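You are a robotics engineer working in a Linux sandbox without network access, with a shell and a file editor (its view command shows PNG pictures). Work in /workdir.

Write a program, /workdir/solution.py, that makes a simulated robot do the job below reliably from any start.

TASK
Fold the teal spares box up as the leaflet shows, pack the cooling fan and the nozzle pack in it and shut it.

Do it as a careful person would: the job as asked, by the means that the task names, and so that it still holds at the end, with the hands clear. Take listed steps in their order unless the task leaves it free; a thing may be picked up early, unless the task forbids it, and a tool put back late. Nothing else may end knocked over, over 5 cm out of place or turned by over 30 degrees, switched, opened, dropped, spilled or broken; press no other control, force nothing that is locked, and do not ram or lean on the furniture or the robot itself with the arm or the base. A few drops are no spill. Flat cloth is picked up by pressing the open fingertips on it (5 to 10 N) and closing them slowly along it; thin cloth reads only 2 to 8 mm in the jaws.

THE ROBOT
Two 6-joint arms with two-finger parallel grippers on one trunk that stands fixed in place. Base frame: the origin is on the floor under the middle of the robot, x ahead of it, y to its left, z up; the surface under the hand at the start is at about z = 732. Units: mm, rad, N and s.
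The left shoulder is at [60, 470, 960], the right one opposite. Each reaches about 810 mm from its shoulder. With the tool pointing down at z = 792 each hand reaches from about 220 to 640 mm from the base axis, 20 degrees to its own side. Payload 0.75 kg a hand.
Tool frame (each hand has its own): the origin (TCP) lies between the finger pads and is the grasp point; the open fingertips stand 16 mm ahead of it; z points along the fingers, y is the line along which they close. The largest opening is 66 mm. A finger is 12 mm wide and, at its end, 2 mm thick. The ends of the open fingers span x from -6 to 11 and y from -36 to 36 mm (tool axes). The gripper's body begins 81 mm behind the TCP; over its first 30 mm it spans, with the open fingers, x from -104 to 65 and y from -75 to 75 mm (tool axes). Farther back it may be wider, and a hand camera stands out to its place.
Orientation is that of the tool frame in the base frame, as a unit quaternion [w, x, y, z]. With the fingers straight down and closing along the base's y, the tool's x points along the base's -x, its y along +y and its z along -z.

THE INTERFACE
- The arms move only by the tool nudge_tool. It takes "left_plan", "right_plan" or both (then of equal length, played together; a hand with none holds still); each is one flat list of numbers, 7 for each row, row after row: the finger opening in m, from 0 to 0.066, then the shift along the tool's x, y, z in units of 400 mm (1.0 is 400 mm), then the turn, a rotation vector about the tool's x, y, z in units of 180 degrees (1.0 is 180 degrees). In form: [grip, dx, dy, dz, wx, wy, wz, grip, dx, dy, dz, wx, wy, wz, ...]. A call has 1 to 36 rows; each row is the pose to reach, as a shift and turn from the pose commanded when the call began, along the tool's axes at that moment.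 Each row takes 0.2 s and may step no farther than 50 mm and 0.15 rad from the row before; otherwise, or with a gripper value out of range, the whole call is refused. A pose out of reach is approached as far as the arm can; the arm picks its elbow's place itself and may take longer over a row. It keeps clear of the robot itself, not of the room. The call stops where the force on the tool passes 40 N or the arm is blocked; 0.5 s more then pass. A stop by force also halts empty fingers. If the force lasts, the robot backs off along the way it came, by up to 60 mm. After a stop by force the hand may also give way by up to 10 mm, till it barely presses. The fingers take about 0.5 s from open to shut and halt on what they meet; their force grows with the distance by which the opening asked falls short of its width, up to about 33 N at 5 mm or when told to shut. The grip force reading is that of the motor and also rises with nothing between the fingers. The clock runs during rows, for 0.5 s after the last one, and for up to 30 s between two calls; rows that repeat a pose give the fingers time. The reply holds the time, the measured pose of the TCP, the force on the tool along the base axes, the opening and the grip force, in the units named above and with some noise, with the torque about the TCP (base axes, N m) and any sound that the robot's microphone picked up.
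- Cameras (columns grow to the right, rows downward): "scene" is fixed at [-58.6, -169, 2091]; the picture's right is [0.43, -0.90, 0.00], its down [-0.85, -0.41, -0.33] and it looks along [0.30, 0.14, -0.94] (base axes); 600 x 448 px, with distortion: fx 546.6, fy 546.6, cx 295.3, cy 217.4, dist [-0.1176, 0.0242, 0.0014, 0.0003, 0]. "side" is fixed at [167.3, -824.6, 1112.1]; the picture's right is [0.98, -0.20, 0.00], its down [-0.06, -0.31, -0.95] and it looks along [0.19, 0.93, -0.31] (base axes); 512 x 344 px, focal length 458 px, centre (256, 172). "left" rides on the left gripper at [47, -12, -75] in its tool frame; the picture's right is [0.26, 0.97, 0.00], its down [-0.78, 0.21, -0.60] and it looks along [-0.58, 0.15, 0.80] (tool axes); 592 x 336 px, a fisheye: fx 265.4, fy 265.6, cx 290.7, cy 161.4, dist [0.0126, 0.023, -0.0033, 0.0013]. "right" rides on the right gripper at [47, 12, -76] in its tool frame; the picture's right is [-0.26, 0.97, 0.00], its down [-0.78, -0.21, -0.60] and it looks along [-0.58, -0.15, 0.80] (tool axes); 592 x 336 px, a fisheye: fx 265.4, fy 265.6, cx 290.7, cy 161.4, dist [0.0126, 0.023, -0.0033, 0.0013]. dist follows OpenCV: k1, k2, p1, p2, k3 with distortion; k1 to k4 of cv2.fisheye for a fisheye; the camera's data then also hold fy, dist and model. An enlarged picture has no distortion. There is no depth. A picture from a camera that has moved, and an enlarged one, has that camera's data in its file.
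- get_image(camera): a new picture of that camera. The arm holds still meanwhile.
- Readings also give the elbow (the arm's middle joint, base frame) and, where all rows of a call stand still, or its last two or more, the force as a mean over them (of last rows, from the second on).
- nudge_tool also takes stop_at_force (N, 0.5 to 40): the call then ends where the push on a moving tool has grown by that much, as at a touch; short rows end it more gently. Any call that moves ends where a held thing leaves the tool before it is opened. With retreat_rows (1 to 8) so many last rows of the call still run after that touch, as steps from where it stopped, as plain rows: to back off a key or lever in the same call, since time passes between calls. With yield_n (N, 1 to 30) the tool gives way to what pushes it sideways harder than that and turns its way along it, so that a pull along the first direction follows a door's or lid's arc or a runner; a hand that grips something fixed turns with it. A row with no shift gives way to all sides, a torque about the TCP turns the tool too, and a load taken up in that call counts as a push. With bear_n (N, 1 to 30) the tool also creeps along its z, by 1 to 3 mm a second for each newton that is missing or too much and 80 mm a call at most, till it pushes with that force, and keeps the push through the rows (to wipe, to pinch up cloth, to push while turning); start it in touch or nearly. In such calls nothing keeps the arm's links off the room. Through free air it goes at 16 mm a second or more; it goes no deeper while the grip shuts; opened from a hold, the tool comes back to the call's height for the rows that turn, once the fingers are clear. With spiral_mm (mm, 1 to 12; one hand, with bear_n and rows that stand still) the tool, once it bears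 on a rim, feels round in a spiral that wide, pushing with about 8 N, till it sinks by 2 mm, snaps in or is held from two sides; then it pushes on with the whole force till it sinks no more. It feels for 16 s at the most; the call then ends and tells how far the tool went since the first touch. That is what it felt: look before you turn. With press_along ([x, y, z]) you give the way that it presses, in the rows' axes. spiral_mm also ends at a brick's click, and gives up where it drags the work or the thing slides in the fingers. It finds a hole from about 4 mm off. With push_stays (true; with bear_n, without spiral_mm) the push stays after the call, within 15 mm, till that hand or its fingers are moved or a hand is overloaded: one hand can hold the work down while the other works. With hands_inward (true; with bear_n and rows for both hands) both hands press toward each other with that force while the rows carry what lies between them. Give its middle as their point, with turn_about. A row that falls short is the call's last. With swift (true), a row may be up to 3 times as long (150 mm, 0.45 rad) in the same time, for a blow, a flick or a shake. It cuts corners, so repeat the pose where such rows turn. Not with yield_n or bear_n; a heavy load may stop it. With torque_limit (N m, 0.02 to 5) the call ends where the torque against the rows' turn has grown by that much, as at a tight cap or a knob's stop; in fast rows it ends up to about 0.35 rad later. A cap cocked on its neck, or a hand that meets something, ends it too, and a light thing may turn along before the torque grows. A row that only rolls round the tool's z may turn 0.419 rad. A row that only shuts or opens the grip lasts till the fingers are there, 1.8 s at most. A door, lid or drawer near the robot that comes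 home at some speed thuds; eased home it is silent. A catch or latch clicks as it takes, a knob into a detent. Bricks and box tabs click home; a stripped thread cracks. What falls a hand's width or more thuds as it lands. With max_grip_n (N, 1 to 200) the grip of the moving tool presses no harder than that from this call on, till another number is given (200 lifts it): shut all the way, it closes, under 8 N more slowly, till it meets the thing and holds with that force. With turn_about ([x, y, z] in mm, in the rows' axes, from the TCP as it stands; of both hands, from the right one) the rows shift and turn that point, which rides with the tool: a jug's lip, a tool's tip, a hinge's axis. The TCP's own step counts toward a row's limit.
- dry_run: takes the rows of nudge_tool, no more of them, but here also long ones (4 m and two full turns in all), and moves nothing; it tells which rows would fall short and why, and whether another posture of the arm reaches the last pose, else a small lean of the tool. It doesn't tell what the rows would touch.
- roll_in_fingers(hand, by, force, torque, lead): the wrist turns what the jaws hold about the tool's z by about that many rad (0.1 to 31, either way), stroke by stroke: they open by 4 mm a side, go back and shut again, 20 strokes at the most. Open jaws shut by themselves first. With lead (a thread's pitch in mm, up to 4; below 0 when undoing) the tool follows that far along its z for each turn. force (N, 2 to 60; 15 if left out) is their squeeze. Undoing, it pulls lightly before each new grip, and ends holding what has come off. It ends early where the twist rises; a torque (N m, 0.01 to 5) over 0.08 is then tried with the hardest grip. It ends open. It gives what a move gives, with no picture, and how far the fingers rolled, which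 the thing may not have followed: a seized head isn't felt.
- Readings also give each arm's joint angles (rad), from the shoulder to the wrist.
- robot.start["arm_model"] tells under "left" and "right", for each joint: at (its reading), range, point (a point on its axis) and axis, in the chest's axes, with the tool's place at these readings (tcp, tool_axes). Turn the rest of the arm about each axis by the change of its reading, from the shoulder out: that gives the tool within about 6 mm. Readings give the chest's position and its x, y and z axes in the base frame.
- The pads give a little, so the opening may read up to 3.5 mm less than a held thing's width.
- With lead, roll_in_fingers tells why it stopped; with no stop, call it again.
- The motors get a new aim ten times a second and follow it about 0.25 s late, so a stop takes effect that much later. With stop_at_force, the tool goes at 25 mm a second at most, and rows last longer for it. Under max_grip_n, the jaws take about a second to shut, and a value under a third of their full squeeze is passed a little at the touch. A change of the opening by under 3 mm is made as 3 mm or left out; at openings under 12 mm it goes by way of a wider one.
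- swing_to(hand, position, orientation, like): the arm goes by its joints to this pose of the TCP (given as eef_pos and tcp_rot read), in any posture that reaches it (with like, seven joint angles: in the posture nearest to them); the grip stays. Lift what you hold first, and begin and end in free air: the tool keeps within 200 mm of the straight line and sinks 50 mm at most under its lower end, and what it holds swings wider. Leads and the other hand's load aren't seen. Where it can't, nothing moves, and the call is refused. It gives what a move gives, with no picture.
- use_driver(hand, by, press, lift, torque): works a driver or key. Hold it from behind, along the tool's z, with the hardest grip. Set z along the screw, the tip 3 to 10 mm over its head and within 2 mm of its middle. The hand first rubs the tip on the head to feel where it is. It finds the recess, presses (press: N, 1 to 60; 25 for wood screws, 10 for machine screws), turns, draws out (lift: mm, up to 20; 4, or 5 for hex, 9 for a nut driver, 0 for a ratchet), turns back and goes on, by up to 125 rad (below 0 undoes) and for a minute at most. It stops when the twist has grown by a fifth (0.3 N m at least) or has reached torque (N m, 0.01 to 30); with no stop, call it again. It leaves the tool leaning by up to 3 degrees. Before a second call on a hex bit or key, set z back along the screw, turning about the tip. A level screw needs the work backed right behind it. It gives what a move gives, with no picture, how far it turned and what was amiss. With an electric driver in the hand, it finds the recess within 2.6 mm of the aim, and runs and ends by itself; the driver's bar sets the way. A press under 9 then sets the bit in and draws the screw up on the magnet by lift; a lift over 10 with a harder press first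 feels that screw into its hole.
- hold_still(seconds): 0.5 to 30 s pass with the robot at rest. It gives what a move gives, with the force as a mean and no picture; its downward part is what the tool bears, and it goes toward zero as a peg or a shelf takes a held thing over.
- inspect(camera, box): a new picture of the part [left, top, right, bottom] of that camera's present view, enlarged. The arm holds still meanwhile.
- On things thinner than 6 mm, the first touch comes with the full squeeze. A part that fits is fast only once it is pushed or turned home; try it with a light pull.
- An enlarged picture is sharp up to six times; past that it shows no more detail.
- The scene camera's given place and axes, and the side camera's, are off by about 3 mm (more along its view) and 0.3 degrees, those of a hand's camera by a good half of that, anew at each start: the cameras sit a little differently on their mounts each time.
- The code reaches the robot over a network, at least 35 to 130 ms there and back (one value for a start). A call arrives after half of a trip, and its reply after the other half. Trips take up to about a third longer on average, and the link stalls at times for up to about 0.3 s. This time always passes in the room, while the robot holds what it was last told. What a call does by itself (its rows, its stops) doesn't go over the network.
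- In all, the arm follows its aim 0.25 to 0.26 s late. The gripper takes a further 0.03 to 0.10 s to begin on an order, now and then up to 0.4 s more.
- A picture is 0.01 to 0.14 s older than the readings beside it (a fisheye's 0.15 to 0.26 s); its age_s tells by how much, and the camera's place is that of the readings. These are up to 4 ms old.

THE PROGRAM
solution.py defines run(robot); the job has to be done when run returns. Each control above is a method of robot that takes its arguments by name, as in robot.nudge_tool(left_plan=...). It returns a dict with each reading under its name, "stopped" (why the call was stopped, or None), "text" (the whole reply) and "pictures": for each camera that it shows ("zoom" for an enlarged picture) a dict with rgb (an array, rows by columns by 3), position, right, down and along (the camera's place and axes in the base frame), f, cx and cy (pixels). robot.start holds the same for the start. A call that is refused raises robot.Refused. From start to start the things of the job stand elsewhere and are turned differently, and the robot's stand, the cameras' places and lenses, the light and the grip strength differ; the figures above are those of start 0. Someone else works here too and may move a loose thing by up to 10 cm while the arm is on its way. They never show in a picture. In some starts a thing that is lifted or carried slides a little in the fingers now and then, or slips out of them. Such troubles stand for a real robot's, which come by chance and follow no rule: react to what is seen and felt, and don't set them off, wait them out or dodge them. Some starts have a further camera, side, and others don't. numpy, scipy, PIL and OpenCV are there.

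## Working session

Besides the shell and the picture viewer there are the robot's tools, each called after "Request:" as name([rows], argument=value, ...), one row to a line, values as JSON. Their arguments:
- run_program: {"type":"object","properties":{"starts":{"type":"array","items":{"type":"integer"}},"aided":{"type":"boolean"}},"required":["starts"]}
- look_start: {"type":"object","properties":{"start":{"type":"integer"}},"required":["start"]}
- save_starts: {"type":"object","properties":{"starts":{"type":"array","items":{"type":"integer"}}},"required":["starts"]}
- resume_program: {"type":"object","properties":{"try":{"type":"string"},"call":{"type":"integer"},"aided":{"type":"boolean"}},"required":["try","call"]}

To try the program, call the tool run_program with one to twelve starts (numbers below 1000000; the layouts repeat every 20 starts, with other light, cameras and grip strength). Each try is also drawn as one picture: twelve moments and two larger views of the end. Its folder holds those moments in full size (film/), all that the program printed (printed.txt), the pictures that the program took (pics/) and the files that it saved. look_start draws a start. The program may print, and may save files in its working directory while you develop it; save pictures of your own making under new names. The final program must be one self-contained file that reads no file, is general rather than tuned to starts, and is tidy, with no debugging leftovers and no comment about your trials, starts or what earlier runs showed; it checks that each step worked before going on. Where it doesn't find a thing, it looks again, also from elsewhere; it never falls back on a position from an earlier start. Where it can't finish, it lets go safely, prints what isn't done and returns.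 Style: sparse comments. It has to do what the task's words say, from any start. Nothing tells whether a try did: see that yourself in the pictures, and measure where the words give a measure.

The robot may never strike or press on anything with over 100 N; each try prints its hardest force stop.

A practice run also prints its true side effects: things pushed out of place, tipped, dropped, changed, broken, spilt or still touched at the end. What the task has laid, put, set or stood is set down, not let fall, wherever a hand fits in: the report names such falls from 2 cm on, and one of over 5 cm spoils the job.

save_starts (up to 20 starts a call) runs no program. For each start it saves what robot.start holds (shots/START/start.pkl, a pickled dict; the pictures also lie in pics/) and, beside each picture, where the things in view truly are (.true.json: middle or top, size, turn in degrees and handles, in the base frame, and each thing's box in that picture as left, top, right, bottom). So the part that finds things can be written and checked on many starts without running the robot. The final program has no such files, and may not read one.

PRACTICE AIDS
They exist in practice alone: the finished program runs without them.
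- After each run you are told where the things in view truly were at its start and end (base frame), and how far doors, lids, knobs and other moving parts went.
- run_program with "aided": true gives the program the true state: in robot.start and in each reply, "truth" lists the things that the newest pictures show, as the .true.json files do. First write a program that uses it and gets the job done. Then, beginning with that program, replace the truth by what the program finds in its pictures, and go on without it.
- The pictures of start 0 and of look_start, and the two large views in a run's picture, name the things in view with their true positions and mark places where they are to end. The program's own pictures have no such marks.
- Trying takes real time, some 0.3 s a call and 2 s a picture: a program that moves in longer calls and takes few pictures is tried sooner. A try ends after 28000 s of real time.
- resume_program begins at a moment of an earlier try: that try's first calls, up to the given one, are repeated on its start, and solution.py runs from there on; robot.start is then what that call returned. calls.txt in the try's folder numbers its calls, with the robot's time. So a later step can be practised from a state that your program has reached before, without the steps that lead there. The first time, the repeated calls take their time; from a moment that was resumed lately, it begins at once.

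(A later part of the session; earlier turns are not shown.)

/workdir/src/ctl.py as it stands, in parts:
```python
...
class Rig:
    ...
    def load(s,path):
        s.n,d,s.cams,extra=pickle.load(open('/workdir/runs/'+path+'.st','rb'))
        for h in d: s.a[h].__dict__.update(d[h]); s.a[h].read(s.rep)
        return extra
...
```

```bash
cd /workdir; ls; ls src runs; cat src/base0.py; cat src/boxm.py; cat src/ctl.py; cat solution.py
```

```text
mont.py
pics
runs
shots
solution.py
src
start0
v
runs:
002_start8
003_start1
004_start6
005_start12
006_start12
007_start12
008_start12
009_start12
010_start12
011_start12
012_start12
013_start12

src:
__pycache__
base0.py
boxm.py
ctl.py
import numpy as np, pickle, os
from PIL import Image
from scipy.spatial.transform import Rotation as Rot
np.set_printoptions(precision=1, suppress=True, linewidth=200)
def q2R(q): return Rot.from_quat([q[1],q[2],q[3],q[0]]).as_matrix()
def R2q(R):
    q=Rot.from_matrix(R).as_quat(); return [float(q[3]),float(q[0]),float(q[1]),float(q[2])]
def rv(v): return Rot.from_rotvec(v).as_matrix()
def Rz(a): return rv([0,0,np.radians(a)])
def Ry(a): return rv([0,np.radians(a),0])
def Rx(a): return rv([np.radians(a),0,0])
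DOWN=np.diag([-1.,1,-1])
class Bot:
    def __init__(s,robot):
        s.r=robot; s.last=robot.start
        s.p={h:np.array(s.last[h+'_eef_pos']) for h in ('left','right')}
        s.R={h:q2R(s.last[h+'_tcp_rot']) for h in ('left','right')}
        s.g={h:66. for h in s.p}
        s.log=[]
    def pos(s,h): return np.array(s.last[h+'_eef_pos'])
    def rot(s,h): return q2R(s.last[h+'_tcp_rot'])
    def show(s,h,tag=''):
        print(tag,h,'cmd',s.p[h],'err',s.pos(h)-s.p[h],'rot',np.degrees(Rot.from_matrix(s.rot(h)@s.R[h].T).as_rotvec()),'F',np.array(s.last[h+'_force']),'w',s.last[h+'_width'],s.last['stopped'] or '')
    def go(s,h,p=None,R=None,g=None,step=40,**kw):
        p=s.p[h] if p is None else np.array(p,float); R=s.R[h] if R is None else R
        if g is not None: s.g[h]=g
        d=s.R[h].T@(p-s.p[h]); w=Rot.from_matrix(s.R[h].T@R).as_rotvec()
        n=int(min(36,max(1,np.ceil(np.linalg.norm(d)/step),np.ceil(np.linalg.norm(w)/0.14))))
        rows=[]
        for i in range(1,n+1): rows+= [s.g[h]/1000]+list(d*i/n/400)+list(w*i/n/np.pi)
        s.last=s.r.nudge_tool(**{h+'_plan':[float(x) for x in rows]},**kw)
        s.p[h]=p; s.R[h]=R
        return s.last
    def zoom(s,cam,box,name):
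        r=s.r.inspect(camera=cam,box=[int(b) for b in box]); p=r['pictures']['zoom']
        Image.fromarray(p['rgb']).save(name+'.png'); pickle.dump((p,{k:v for k,v in {**s.last,**r}.items() if k!="pictures"},r.get('truth')),open(name+'.pkl','wb')); return p
    def img(s,cam,name):
        r=s.r.get_image(camera=cam); p=r['pictures'][cam]
        Image.fromarray(p['rgb']).save(name+'.png'); pickle.dump((p,{k:v for k,v in {**s.last,**r}.items() if k!="pictures"},r.get('truth')),open(name+'.pkl','wb')); return p
def proj(c,P):
    P=np.atleast_2d(P)-c['position']; x,y,z=P@c['right'],P@c['down'],P@c['along']
    m=c.get('model'); d=c.get('dist')
    if m=='fisheye':
        r=np.hypot(x,y)+1e-9; t=np.arctan2(r,z); td=t*(1+d[0]*t**2+d[1]*t**4+d[2]*t**6+d[3]*t**8); a,b=x/r*td,y/r*td
    else:
        a,b=x/z,y/z
        if m=='radial':
            r2=a*a+b*b; k=1+d[0]*r2+d[1]*r2**2+d[4]*r2**3
            a,b=a*k+2*d[2]*a*b+d[3]*(r2+2*a*a), b*k+d[2]*(r2+2*b*b)+2*d[3]*a*b
    return np.stack([c['cx']+c['f']*a,c['cy']+c.get('fy',c['f'])*b],-1)
def zbox(c,P,half):
    u=proj(c,P)[0]; z=(np.array(P)-c['position'])@c['along']; hw=half*c['f']/z; H,W=c['rgb'].shape[:2]; hh=hw*H/W
    u=[np.clip(u[0],hw,W-hw),np.clip(u[1],hh,H-hh)]
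    return [u[0]-hw,u[1]-hh,u[0]+hw,u[1]+hh]

SIDE={'left':-1,'right':1}
UP,UPOFF,FORE,HAND=305.85,0.19595,300.0,199.7
LIM=np.array([[-3.054,3.054],[-1.815,1.2217],[0.035,3.107],[-3.054,3.054],[-1.8326,2.199],[-3.054,3.054]])
CT=np.array([[0,0,1.],[0,1,0],[-1,0,0]])
def rx(a): c,s=np.cos(a),np.sin(a); return np.array([[1,0,0],[0,c,-s],[0,s,c]])
def ry(a): c,s=np.cos(a),np.sin(a); return np.array([[c,0,s],[0,1,0],[-s,0,c]])
def rz(a): c,s=np.cos(a),np.sin(a); return np.array([[c,-s,0],[s,c,0],[0,0,1]])
def shoulder(h): return np.array([60.,-470*SIDE[h],960])
def fk(h,q,full=False):
    s=SIDE[h]; A=rz(s*q[0]); e=shoulder(h)+A@ry(q[1]+UPOFF)@[0,0,UP]
    F=A@ry(q[1]+q[2]-np.pi/2); w=e+F[:,0]*FORE
    R=F@rx(s*q[3])@ry(q[4])@rx(s*q[5])@CT
    if full: return w+R[:,2]*HAND,R,e,w,F
    return w+R[:,2]*HAND,R
def ik(h,p,R,ref=None):
    s=SIDE[h]; w=np.asarray(p)-R[:,2]*HAND-shoulder(h)
    az=np.arctan2(w[1],w[0]); r=np.hypot(w[0],w[1]); d=np.hypot(r,w[2])
    if d>UP+FORE-0.01: return None
    a=np.arccos(np.clip((UP*UP+d*d-FORE*FORE)/(2*UP*d),-1,1)); e=np.arccos(np.clip((UP*UP+FORE*FORE-d*d)/(2*UP*FORE),-1,1))
    q1=np.arctan2(r,w[2])-a-UPOFF; q2=np.pi-e+UPOFF
    M=(rz(az)@ry(q1+q2-np.pi/2)).T@R@CT.T
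    q4=np.arccos(np.clip(M[0,0],-1,1)); q3=np.arctan2(M[1,0],-M[2,0]); q5=np.arctan2(M[0,1],M[0,2])
    c=[np.array([s*az,q1,q2,s*q3,q4,s*q5])]
    if ref is not None:
        wr=lambda x:(x+np.pi)%(2*np.pi)-np.pi
        c.append(np.array([s*az,q1,q2,wr(s*q3+np.pi),-q4,wr(s*q5+np.pi)]))
        c.sort(key=lambda q:np.abs(q-ref).sum())
    return c[0]
def okq(q,m=0.03): return q is not None and np.all(q>LIM[:,0]+m) and np.all(q<LIM[:,1]-m)
def joints(rep,h): return np.array(rep[h+'_joint angles'])[[0,1,3,4,5,6]]
def aim(az,pitch,roll=0): return Rz(az)@Ry(pitch)@Rx(roll)@CT
from base0 import *
import cv2
TABLE=732.; TH=3.
def _sym(p): return p+[(-u,v) for u,v in p[::-1]]
def _mir(p): return [(-u,v) for u,v in p[::-1]]
_side=[(86.5,-68.8),(139.4,-68.8),(139.4,68.8),(86.5,68.8)]
_bear=[(90,68.3),(137.8,68.3),(137.8,108.3),(128.2,128.1),(90,128.1)]
_fear=[(u,-v) for u,v in _bear[::-1]]
_wing=[(82,131.2),(90.9,133),(100.2,138.6),(109.2,149),(117.9,163),(126.5,180.3),(126.5,233.3),(82,250.5)]
# name: parent, pivot (u, v), axis (u, v), outline in the flat blank (anticlockwise)
PANELS={
 'base':(None,None,None,_sym([(86.5,-71.6),(86.5,71.6)])),
 'rside':('base',(86.5,0),(0,-1),_side),
 'lside':('base',(-86.5,0),(0,1),_mir(_side)),
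 'rbear':('rside',(113,68.3),(1,0),_bear),
 'lbear':('lside',(-113,68.3),(1,0),_mir(_bear)),
 'rfear':('rside',(113,-68.3),(-1,0),_fear),
 'lfear':('lside',(-113,-68.3),(-1,0),_mir(_fear)),
 'front':('base',(0,-71.6),(-1,0),_sym([(88,-124.6),(88,-77),(86.5,-71.6)])),
 'top':('front',(0,-124.6),(-1,0),_sym([(84,-131.3),(84,-124.6)])),
 'inner':('top',(0,-131.3),(-1,0),_sym([(30.3,-182.7),(32,-185.7),(63,-185.7),(64.8,-182.7),(80.7,-182.7),(83.8,-131.3)])),
 'back':('base',(0,71.6),(1,0),_sym([(86.5,71.6),(86.5,124.6)])),
 'lid':('back',(0,124.6),(1,0),_sym([(82.6,124.6),(82.6,257.6)])),
 'rwing':('lid',(82,191),(0,-1),_wing),
 'lwing':('lid',(-82,191),(0,1),_mir(_wing)),
 'flap':('lid',(0,257.6),(1,0),_sym([(77,257.6),(65.3,302)])),
}
TN={'rside':'right side','lside':'left side','rbear':'right back ear','lbear':'left back ear','rfear':'right front ear','lfear':'left front ear','front':'front wall','top':'wall top','inner':'inner wall','back':'back wall','lid':'lid','rwing':'right lid wing','lwing':'left lid wing','flap':'lid flap'}
def frames(ang):
    """Pose (R, t) of each panel: flat (u, v, height over the mid-plane) -> box frame."""
    F={'base':(np.eye(3),np.array([0,0,TH/2]))}
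    for n,(par,piv,ax,_) in PANELS.items():
        if par is None: continue
        R0,t0=F[par]; a=np.radians(ang.get(n,0.)); R=rv(np.array([ax[0],ax[1],0.])*a); p=np.array([piv[0],piv[1],0.])
        F[n]=(R0@R,t0+R0@(p-R@p))
    return F
CEN={'base':(0,0),'back':(0,98.2),'front':(0,-98.2),'inner':(0,-157.4),'lbear':(-113,97.6),'rbear':(113,97.6),'lfear':(-113,-97.6),'rfear':(113,-97.6),'lwing':(-102.1,194.5),'rwing':(102.1,194.5),'lside':(-113.1,0),'rside':(113.1,0),'lid':(0,191.2),'flap':(0,279.6),'top':(0,-128.1)}
def truth_state(tr):
    T={t['name']:t for t in tr}
    ang={k:T['teal spares box '+v]['now'] for k,v in TN.items() if 'teal spares box '+v in T}
    F=frames(ang); A=[];B=[]
    if 'teal spares box' in T: A.append([0,0,1.5]); B.append(T['teal spares box']['centre'])
    for k,v in TN.items():
        t=T.get('teal spares box '+v)
        if t is None: continue
        par=PANELS[k][0]; ok=True; q=par
        while q!='base':
            ok&= q in ang; q=PANELS[q][0]
        if not ok: continue
        A.append(F[k][0]@[*CEN[k],0]+F[k][1]); B.append(t['centre'])
        if 'ear' not in k: A.append(F[par][0]@[*PANELS[k][1],0]+F[par][1]); B.append(t['pivot'])
    A=np.array(A,float);B=np.array(B,float)
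    if len(A)<3: return None,ang
    a=A[:,:2]-A[:,:2].mean(0); b=B[:,:2]-B[:,:2].mean(0)
    yaw=np.arctan2((a[:,0]*b[:,1]-a[:,1]*b[:,0]).sum(),(a*b).sum())
    c=B.mean(0)-rz(yaw)@A.mean(0)
    return np.array([c[0],c[1],np.degrees(yaw)]),ang
def flat_edges(step=4.):
    S=4; m=np.zeros((520*S,320*S),np.uint8)
    for n,(_,_,_,pl) in PANELS.items():
        cv2.fillPoly(m,[np.round((np.array(pl)+[160,200])*S*16).astype(np.int32)],1,shift=4)
    P=[];N=[]
    for n,(_,_,_,pl) in PANELS.items():
        pl=np.array(pl,float)
        for a,b in zip(pl,np.roll(pl,-1,0)):
            L=np.linalg.norm(b-a)
            if L<7: continue
            d=(b-a)/L; nr=np.array([d[1],-d[0]])
            for s in np.arange(2.5,L-2.4,step):
                p=a+d*s
                if all(m[int((p[1]+nr[1]*k+200)*S),int((p[0]+nr[0]*k+160)*S)]==0 for k in (1.5,3,5,8)): P.append(p);N.append(nr)
    return np.array(P),np.array(N)
def tealness(rgb):
    f=cv2.GaussianBlur(rgb.astype(np.float32),(0,0),0.7)
    return (f[...,1]-f[...,0])/(cv2.GaussianBlur(f.sum(2),(0,0),1.0)/3+12)
def moved(c,x):
    R=rv(x[3:]); d=dict(c); d['position']=c['position']+x[:3]
    for k in ('right','down','along'): d[k]=R@c[k]
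    return d
def samp(im,q):
    q=q.astype(np.float32); return cv2.remap(im,q[...,0],q[...,1],cv2.INTER_LINEAR,borderMode=cv2.BORDER_CONSTANT,borderValue=np.nan)
def fit_cam(c,pose,x0=None,dbg=None):
    from scipy.optimize import least_squares
    P,N=flat_edges(3); R=Rz(pose[2]); W=np.c_[P,np.full(len(P),TH)]@R.T+[pose[0],pose[1],TABLE]; N=np.c_[N,0*N[:,0]]@R.T
    T=tealness(c['rgb']); g=cv2.GaussianBlur(c['rgb'][...,0].astype(np.float32),(0,0),0.7); x=np.zeros(6) if x0 is None else x0
    lin=c['rgb'][...,1].astype(np.float32)-c['rgb'][...,0]
    hi=np.percentile(T[T>0.2],50)
    for rad in (40,30,20,12,6,4,3):
        cc=moved(c,x); u=proj(cc,W); t=proj(cc,W+np.cross([0,0,1],N))-u; n=np.c_[t[:,1],-t[:,0]]; n*=np.sign(((proj(cc,W+N)-u)*n).sum(1))[:,None]; n/=np.linalg.norm(n,axis=1)[:,None]
        s=np.arange(-rad-3,rad+3.01,0.5); q=u[:,None]+n[:,None]*s[None,:,None]
        v=samp(T,q); r=samp(g,q); d=np.nan_to_num(v[:,:-4]-v[:,4:]); 
        ok=(v[:,:-12]>hi*0.6)&(v[:,12:]<0.0)&(r[:,12:]>r[:,:-12]*1.5); d=d[:,4:-4]*ok
        k=np.argmax(d*(1-0.3*np.abs(s[6:-6])/rad),1); i=np.arange(len(k)); good=d[i,k]>hi*0.25
        k=k+6; j=np.clip(k[:,None]+np.arange(-7,8),0,len(s)-1); L=np.nan_to_num(samp(lin,q))[i[:,None],j]
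        a,b=L[:,:2].mean(1),L[:,-2:].mean(1); fr=np.clip((L-b[:,None])/np.maximum(a-b,1)[:,None],-0.1,1.1)
        off=s[k]+0.5*(fr.sum(1)-7.5); tgt=u+n*off[:,None]
        f=lambda x: np.r_[((proj(moved(c,x),W[good])-tgt[good])*n[good]).sum(1),x[:3]/30*rad/3,x[3:]/0.1*rad/3]
        x=least_squares(f,x,loss='cauchy',f_scale=max(0.5,rad/5),x_scale=[1,1,1,.005,.005,.005]).x
    e=f(x)[:-6]
    if dbg is not None:
        im=cv2.resize(c['rgb'],None,fx=2,fy=2); 
        for a,gd in zip(proj(moved(c,x),W),good): cv2.circle(im,(int(a[0]*2+1),int(a[1]*2+1)),1,(255,0,0) if gd else (255,255,0),-1)
        Image.fromarray(im).save(dbg)
    return x,(np.abs(e)<1).sum(),np.median(np.abs(e))
from boxm import *
from scipy.optimize import least_squares
FRIC=np.radians([0.13,1.2,0.36,0.1,0.12,0.2])
TIP=np.array([2.5,0,16.])
def sag(h,q):
    p,R,e,w,_=fk(h,q,True); sh=shoulder(h); a=rz(SIDE[h]*q[0])[:,0]
    m=[(0.8,sh+(e-sh)*0.68),(1.1,e+(w-e)*0.55),(1.1,w+R[:,2]*80)]
    return np.radians([0,0.135*9.81e-3*sum(k*(c-sh)@a for k,c in m),0.07*9.81e-3*sum(k*(c-e)@a for k,c in m[1:]),0,0,0])
LOG=[]
STIFF=np.array([170,420,230,25,52,10.])
def give(h,q,F,pt):
    p,R,e,w,Fm=fk(h,q,True); s=SIDE[h]; sh=shoulder(h); A=rz(s*q[0])
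    axes=np.array([[0,0,s],A[:,1],A[:,1],s*Fm[:,0],(Fm@rx(s*q[3]))[:,1],s*R[:,2]])
    return np.cross(axes,p+R@pt-np.array([sh,sh,e,w,w,w]))@F/1000/STIFF
class Unreachable(Exception): pass
class Arm:
    def __init__(s,h,rep):
        s.h=h; s.off=np.zeros(6); s.mount=np.zeros(6); s.grip=66.; s.sgn=np.zeros(6); s.F=np.zeros(3); s.pt=TIP; s.read(rep); s.cp,s.cR=s.rp,s.rR; s.goal=s.q
    def read(s,rep):
        h=s.h
        if h+'_eef_pos' not in rep: return
        s.rq=joints(rep,h); s.rp=np.array(rep[h+'_eef_pos']); s.rR=q2R(rep[h+'_tcp_rot'])
        s.force=np.array(rep[h+'_force']); s.moment=np.array(rep[h+'_moment']); s.width=rep[h+'_width']; s.update()
    def update(s):
        s.q=s.rq+s.off; p,s.R=fk(s.h,s.q); s.p=p+s.rp-fk(s.h,s.rq)[0]; s.tip=s.p+s.R@TIP
    def aimed(s):
        p,R=fk(s.h,s.goal); return p+R@TIP,R
class Rig:
    def __init__(s,robot):
        s.r=robot; s.rep=robot.start; s.a={h:Arm(h,s.rep) for h in SIDE}; s.L=s.a['left']; s.R=s.a['right']; s.n=0; s.truth=s.rep.get('truth')
    def take(s,rep):
        s.rep=rep; s.n+=1; s.truth=rep.get('truth',s.truth)
        for a in s.a.values(): a.read(rep)
        return rep
    def swing(s,a,tip,R):
        p=np.array(tip)-R@TIP; q=ik(a.h,p,R)-a.off; a.cp,a.cR=fk(a.h,q)
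        s.take(s.r.swing_to(hand=a.h,position=a.cp.tolist(),orientation=R2q(a.cR),like=np.insert(q,2,0).tolist())); a.goal=a.q
    def sample(s,a,way,speed,turn):
        p0,R0=a.aimed(); g0=a.grip; F0=a.F; out=[]
        for w in way:
            p1=p0 if w[0] is None else np.array(w[0],float); R1=R0 if w[1] is None else w[1]; g1=w[2] if len(w)>2 and w[2] is not None else g0; F1=np.array(w[3],float) if len(w)>3 else np.zeros(3)
            r=Rot.from_matrix(R0.T@R1).as_rotvec(); T=max(np.linalg.norm(p1-p0)/speed,np.degrees(np.linalg.norm(r))/turn,abs(g1-g0)/100,np.linalg.norm(F1-F0)/25,1e-3)
            out.append((T,p0,p1,R0,r,g0,g1,F0,F1)); p0,R0,g0,F0=p1,R1,g1,F1
        return out
    def move(s,plans,speed=100.,turn=30.,hold=1,**kw):
        seg={a:s.sample(a,w,speed,turn) for a,w in plans.items()}
        m=max(len(v) for v in seg.values()); T=np.zeros(m)
        for v in seg.values(): T[:len(v)]=np.maximum(T[:len(v)],[x[0] for x in v])
        n=int(np.ceil(T.sum()/0.2)); cum=np.r_[0,np.cumsum(T)]; tr={}
        for a,v in seg.items():
            q=a.goal; sg=a.sgn.copy(); edge=a.q+give(a.h,q,a.F,a.pt); L=[]
            for t in np.r_[np.arange(1,n+1)/n,np.ones(hold)]*cum[-1]:
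                k=min(np.searchsorted(cum,t-1e-9)-1,m-1); f=(t-cum[k])/T[k]
                if k>=len(v): k,f=len(v)-1,1.
                _,p0,p1,R0,r,g0,g1,F0,F1=v[k]; R=R0@rv(r*f); q2=ik(a.h,p0+(p1-p0)*f-R@TIP,R,q)
                if q2 is None or not okq(q2-a.off,0.02): raise Unreachable(f'{a.h} {p0+(p1-p0)*f} {q2}')
                q=q2; F=F0+(F1-F0)*f; qv=q+give(a.h,q,F,a.pt); d=qv-edge; mv=np.abs(d)>0.0012; sg=np.where(mv,np.sign(d),sg); edge=np.where(mv,qv,edge)
                L.append((q,sg,g0+(g1-g0)*f,F,qv))
            tr[a]=L
        k=0
        while k<n+hold:
            rows={a:[] for a in tr}; prev={a:(a.cp,a.cR) for a in tr}; cnt=0; done={}
            while k<n+hold and cnt<34:
                tg={a:fk(a.h,L[k][4]-a.off-sag(a.h,L[k][0])+FRIC*L[k][1]) for a,L in tr.items()}
                sub=int(max(np.ceil(max(np.linalg.norm(tg[a][0]-prev[a][0])/48,np.linalg.norm(Rot.from_matrix(prev[a][1].T@tg[a][1]).as_rotvec())/0.145,1e-6)) for a in tr))
                if cnt+sub>36: break
                for a in tr:
                    r=Rot.from_matrix(prev[a][1].T@tg[a][1]).as_rotvec()
                    for f in np.arange(1,sub+1)/sub:
                        p=prev[a][0]+(tg[a][0]-prev[a][0])*f; R=prev[a][1]@rv(r*f)
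                        rows[a]+=[tr[a][k][2]/1000,*(a.cR.T@(p-a.cp)/400),*(Rot.from_matrix(a.cR.T@R).as_rotvec()/np.pi)]
                    prev[a]=tg[a]; done[a]=tr[a][k]
                cnt+=sub; k+=1
            rep=s.take(s.r.nudge_tool(**{a.h+'_plan':[float(x) for x in v] for a,v in rows.items()},**kw))
            for a in tr: (a.cp,a.cR),(a.goal,a.sgn,a.grip,a.F)=prev[a],done[a][:4]
            for a in s.a.values(): LOG.append((a.h,ik(a.h,a.cp,a.cR,a.rq),a.rq,a.force,a.moment))
            note=[l for l in rep['text'].split('\n') if not l.startswith(('left_','right_','clock','chest','left joints','right joints','stops so'))]
            if note: print('NOTE',s.n,note)
            if rep['stopped']:
                print('STOP',s.n,rep['stopped'])
                for a in tr: a.cp,a.cR,a.goal,a.F=a.rp,a.rR,a.q,np.zeros(3)
                return False
        return True
    def go(s,a,*way,**kw): return s.move({a:way},**kw)
    def pic(s,cam,name=None):
        rep=s.take(s.r.get_image(camera=cam)); p=rep['pictures'][cam]
        if name: s.keep(p,name)
        return p
    def zoom(s,cam,P,half,name=None):
        rep=s.take(s.r.inspect(camera=cam,box=[int(x) for x in zbox(s.cams[cam],P,half)])); p=rep['pictures']['zoom']
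        if name: s.keep(p,name)
        return p
    def keep(s,p,name):
        Image.fromarray(p['rgb']).save(name+'.png'); pickle.dump((p,{h:(a.q,a.width,a.mount,a.off) for h,a in s.a.items()},s.truth),open(name+'.pkl','wb'))
    def save(s,name,**extra):
        pickle.dump((s.n,{h:a.__dict__ for h,a in s.a.items()},s.cams,extra),open(name+'.st','wb')); print('SAVED',name,s.n); pickle.dump(LOG,open('log.pkl','wb'))
    def load(s,path):
        s.n,d,s.cams,extra=pickle.load(open('/workdir/runs/'+path+'.st','rb'))
        for h in d: s.a[h].__dict__.update(d[h]); s.a[h].read(s.rep)
        return extra
    def err(s,a):
        p,R=a.aimed(); return a.tip-p
def calibrate(rig,a,pose):
    sg=SIDE[a.h]; c=np.array([pose[0],pose[1],TABLE]); D=[]
    for d,az,pi,ro in [((-30,-60,130),50,75,0),((-20,-90,100),50,80,70),((20,40,110),55,55,40),((10,-30,80),85,55,-20),((-40,-60,100),55,80,-70),((40,-60,100),25,55,-40)]:
        rig.go(a,(c+np.array(d)*[1,sg,1],aim(az*sg,pi,ro*sg)),speed=180,turn=40,hold=3)
        p=rig.pic(a.h); x,n,e=fit_cam(p,pose); print(a.h,'track',rig.err(a),n,round(e,2))
        D.append((a.rq,a.rR,rv(x[3:])@(a.rp-p['position'])+p['position']+x[:3]-a.rp,x[3:]))
    def res(x):
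        o=[]
        for q,R,d,r in D:
            p0,R0=fk(a.h,q); p1,R1=fk(a.h,q+np.radians(x[:6]))
            o+=list(p1-p0+R@x[6:9]-d)+list(3*np.degrees(Rot.from_matrix(R1@R0.T).as_rotvec()+R@np.radians(x[9:])-r))
        return np.r_[o,x[:6]/4,x[6:9]/3,x[9:]/0.4]
    r=least_squares(res,np.zeros(12),loss='soft_l1'); print(a.h,r.x,'rms',np.sqrt((r.fun[:-12]**2).mean()))
    a.goal=a.goal+np.radians(r.x[:6])-a.off; a.off=np.radians(r.x[:6]); a.mount=r.x[6:]; a.update()
class Box:
    def __init__(s,pose): s.c=np.array([pose[0],pose[1],TABLE]); s.yaw=pose[2]; s.M=Rz(pose[2])
    def P(s,u,v,z): return s.c+s.M@[u,v,z]
def at(P,R,pt): return np.asarray(P)-R@(np.asarray(pt,float)-TIP)
def tell(g,tag=''):
    pose,ang=truth_state(g.truth); T={t['name']:t for t in g.truth}
    print(tag,'n',g.n,'pose',pose,'tilt',T.get('teal spares box',{}).get('tilt'),{k:round(v) for k,v in ang.items() if abs(v)>0.6},'L',g.err(g.L),g.L.force,'R',g.err(g.R),g.R.force)
import sys; sys.path.insert(0,'/workdir/src')
from ctl import *
def run(robot):
    g=Rig(robot); g.load('010_start12/lift'); L,R=g.L,g.R
    g.zoom('scene',L.tip+[100,0,0],100)
    B=Box(truth_state(g.truth)[0]); U=B.M[:,0]; Z=np.array([0,0,1.])
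    RR=lambda a: Rot.from_rotvec(B.M@[0,np.radians(a),0]).as_matrix()@aim(B.yaw-90,70)
    R0=RR(-20); pt=R.pt
    ang=lambda: truth_state(g.truth)[1]['lside']
    g.go(R,(at(B.P(-146,35,2),R0,pt),R0,66),speed=40)
    def way(a,dz=7,F=2):
        c,s=np.cos(np.radians(a)),np.sin(np.radians(a)); b=-20+15*min(a/90,1); Ra=RR(b); 
        d=np.array([np.sin(np.radians(-b)),0,-np.cos(np.radians(b))]) if a+(-b)<90 else np.array([c,0,-s])
        E=np.array([-86.5-53*c-1.5*s,35,1.5+53*s-1.5*c])+d*dz
        return (at(B.P(*E),Ra,pt),Ra,66,F*(Z*c+U*s))
    cur=6
    for top,hold in ((60,0),(60,8),(90,0),(90,0),(90,2),(90,8),(90,25),(120,0),(120,0),(120,8),(120,25)):
        g.go(R,*[way(a,min(8,3+a/5)) for a in np.linspace(cur,top,8)],speed=40); a0=ang()
        if hold: g.take(robot.hold_still(seconds=hold))
        a1=ang(); w=way(top); f=R.force@B.M
        cur=max(5,top*0.4-10)
        g.go(R,*[way(a,8,0) for a in np.linspace(top,cur,6)],speed=70); a2=ang()
        g.take(robot.hold_still(seconds=5)); print(top,hold,'reached',a0,a1,f,'released',a2,ang())
    g.zoom('side',B.P(-50,0,50),170,'z1')
    g.save('side',pose=[*B.c[:2],B.yaw])
```

```bash
cd /workdir; ls v | head -80; ls start0/pics shots/12 shots/12/pics runs/013_start12; python3 -c "
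import json
d=json.load(open('shots/12/pics/000_scene.true.json'))
for t in (d if isinstance(d,list) else d.get('things',d)): print(t)
"
```

```text
a.png
b.png
leaf.png
leafb.png
rect.png
rect_raw.png
sc0.png
sc12.png
sc18.png
sc6.png
runs/013_start12:
calls.txt
film
film.png
log.pkl
pics
printed.txt
side.st
solution.py
z1.pkl
z1.png

shots/12:
pics
start.pkl

shots/12/pics:
000_left.json
000_left.png
000_left.true.json
000_right.json
000_right.png
000_right.true.json
000_scene.json
000_scene.png
000_scene.true.json
000_side.json
000_side.png
000_side.true.json

start0/pics:
000_left.json
000_left.png
000_right.json
000_right.png
000_scene.json
000_scene.png
000_side.json
000_side.png
{'name': 'teal spares box', 'centre': [383.0, 12.0, 733.0], 'size': [173.0, 143.0, 3.0], 'yaw': 166.0, 'tilt': 0, 'foot_top_z': [732.0, 735.0], 'box': [261, 210, 342, 291]}
{'name': 'cooling fan', 'centre': [305.0, 317.0, 742.0], 'size': [40.0, 40.0, 20.0], 'yaw': -106.0, 'tilt': 0, 'foot_top_z': [732.0, 752.0], 'box': [169, 235, 192, 257]}
{'name': 'teal spares box inside', 'top': [382.0, 11.0, 735.0], 'size': [146.0, 106.0], 'yaw': 166.0}
{'name': 'nozzle pack', 'centre': [529.0, -314.0, 741.0], 'size': [56.0, 38.0, 18.0], 'yaw': -128.0, 'tilt': 0, 'foot_top_z': [732.0, 750.0], 'box': [425, 216, 449, 241]}
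{'name': 'teal spares box right front ear', 'centre': [297.0, 135.0, 733.0], 'handles': [[307.0, 156.0, 733.0]], 'moves': 'turns', 'axis': [0.97, -0.25, 0.0], 'pivot': [289.0, 107.0, 733.0], 'now': -0.0, 'shut_open': [90.0, 0.0], 'box': [233, 254, 261, 281]}
{'name': 'teal spares box front wall', 'centre': [407.0, 108.0, 733.0], 'moves': 'turns', 'axis': [0.97, -0.25, 0.0], 'pivot': [400.0, 82.0, 733.0], 'now': -0.0, 'shut_open': [90.0, 0.0], 'box': [243, 205, 294, 264]}
{'name': 'teal spares box wall top', 'centre': [414.0, 137.0, 733.0], 'moves': 'turns', 'axis': [0.97, -0.25, 0.0], 'pivot': [413.0, 133.0, 733.0], 'now': -0.0, 'shut_open': [90.0, 0.0], 'box': [242, 216, 265, 253]}
{'name': 'teal spares box back wall', 'centre': [358.0, -83.0, 733.0], 'moves': 'turns', 'axis': [-0.97, 0.25, 0.0], 'pivot': [365.0, -57.0, 733.0], 'now': -0.0, 'shut_open': [90.0, 0.0], 'box': [310, 235, 361, 301]}
{'name': 'teal spares box inner wall', 'centre': [421.0, 165.0, 733.0], 'handles': [[426.0, 183.0, 733.0]], 'moves': 'turns', 'axis': [0.97, -0.25, 0.0], 'pivot': [415.0, 140.0, 733.0], 'now': -0.0, 'shut_open': [90.0, 0.0], 'box': [226, 198, 269, 251]}
{'name': 'teal spares box lid', 'centre': [336.0, -173.0, 733.0], 'moves': 'turns', 'axis': [-0.97, 0.25, 0.0], 'pivot': [352.0, -108.0, 733.0], 'now': -0.0, 'shut_open': [90.0, 0.0], 'box': [330, 245, 406, 325]}
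{'name': 'teal spares box right side', 'centre': [273.0, 40.0, 733.0], 'moves': 'turns', 'axis': [0.25, 0.97, 0.0], 'pivot': [299.0, 34.0, 733.0], 'now': -0.0, 'shut_open': [90.0, 0.0], 'box': [251, 265, 309, 308]}
{'name': 'teal spares box right back ear', 'centre': [249.0, -54.0, 733.0], 'handles': [[248.0, -77.0, 733.0]], 'moves': 'turns', 'axis': [-0.97, 0.25, 0.0], 'pivot': [256.0, -26.0, 733.0], 'now': 0.0, 'shut_open': [90.0, 0.0], 'box': [300, 292, 329, 316]}
{'name': 'teal spares box right lid wing', 'centre': [236.0, -151.0, 733.0], 'handles': [[216.0, -159.0, 733.0]], 'moves': 'turns', 'axis': [0.25, 0.97, 0.0], 'pivot': [256.0, -153.0, 733.0], 'now': 0.0, 'shut_open': [90.0, 0.0], 'box': [331, 300, 374, 337]}
{'name': 'teal spares box left back ear', 'centre': [468.0, -110.0, 733.0], 'handles': [[452.0, -129.0, 733.0]], 'moves': 'turns', 'axis': [-0.97, 0.25, 0.0], 'pivot': [476.0, -82.0, 733.0], 'now': 0.0, 'shut_open': [90.0, 0.0], 'box': [342, 224, 365, 244]}
{'name': 'teal spares box left lid wing', 'centre': [434.0, -201.0, 733.0], 'handles': [[447.0, -217.0, 733.0]], 'moves': 'turns', 'axis': [-0.25, -0.97, 0.0], 'pivot': [415.0, -193.0, 733.0], 'now': 0.0, 'shut_open': [90.0, 0.0], 'box': [362, 241, 404, 268]}
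{'name': 'teal spares box lid flap', 'centre': [314.0, -259.0, 733.0], 'handles': [[310.0, -273.0, 733.0]], 'moves': 'turns', 'axis': [-0.97, 0.25, 0.0], 'pivot': [319.0, -237.0, 733.0], 'now': 0.0, 'shut_open': [90.0, 0.0], 'box': [379, 271, 419, 329]}
```

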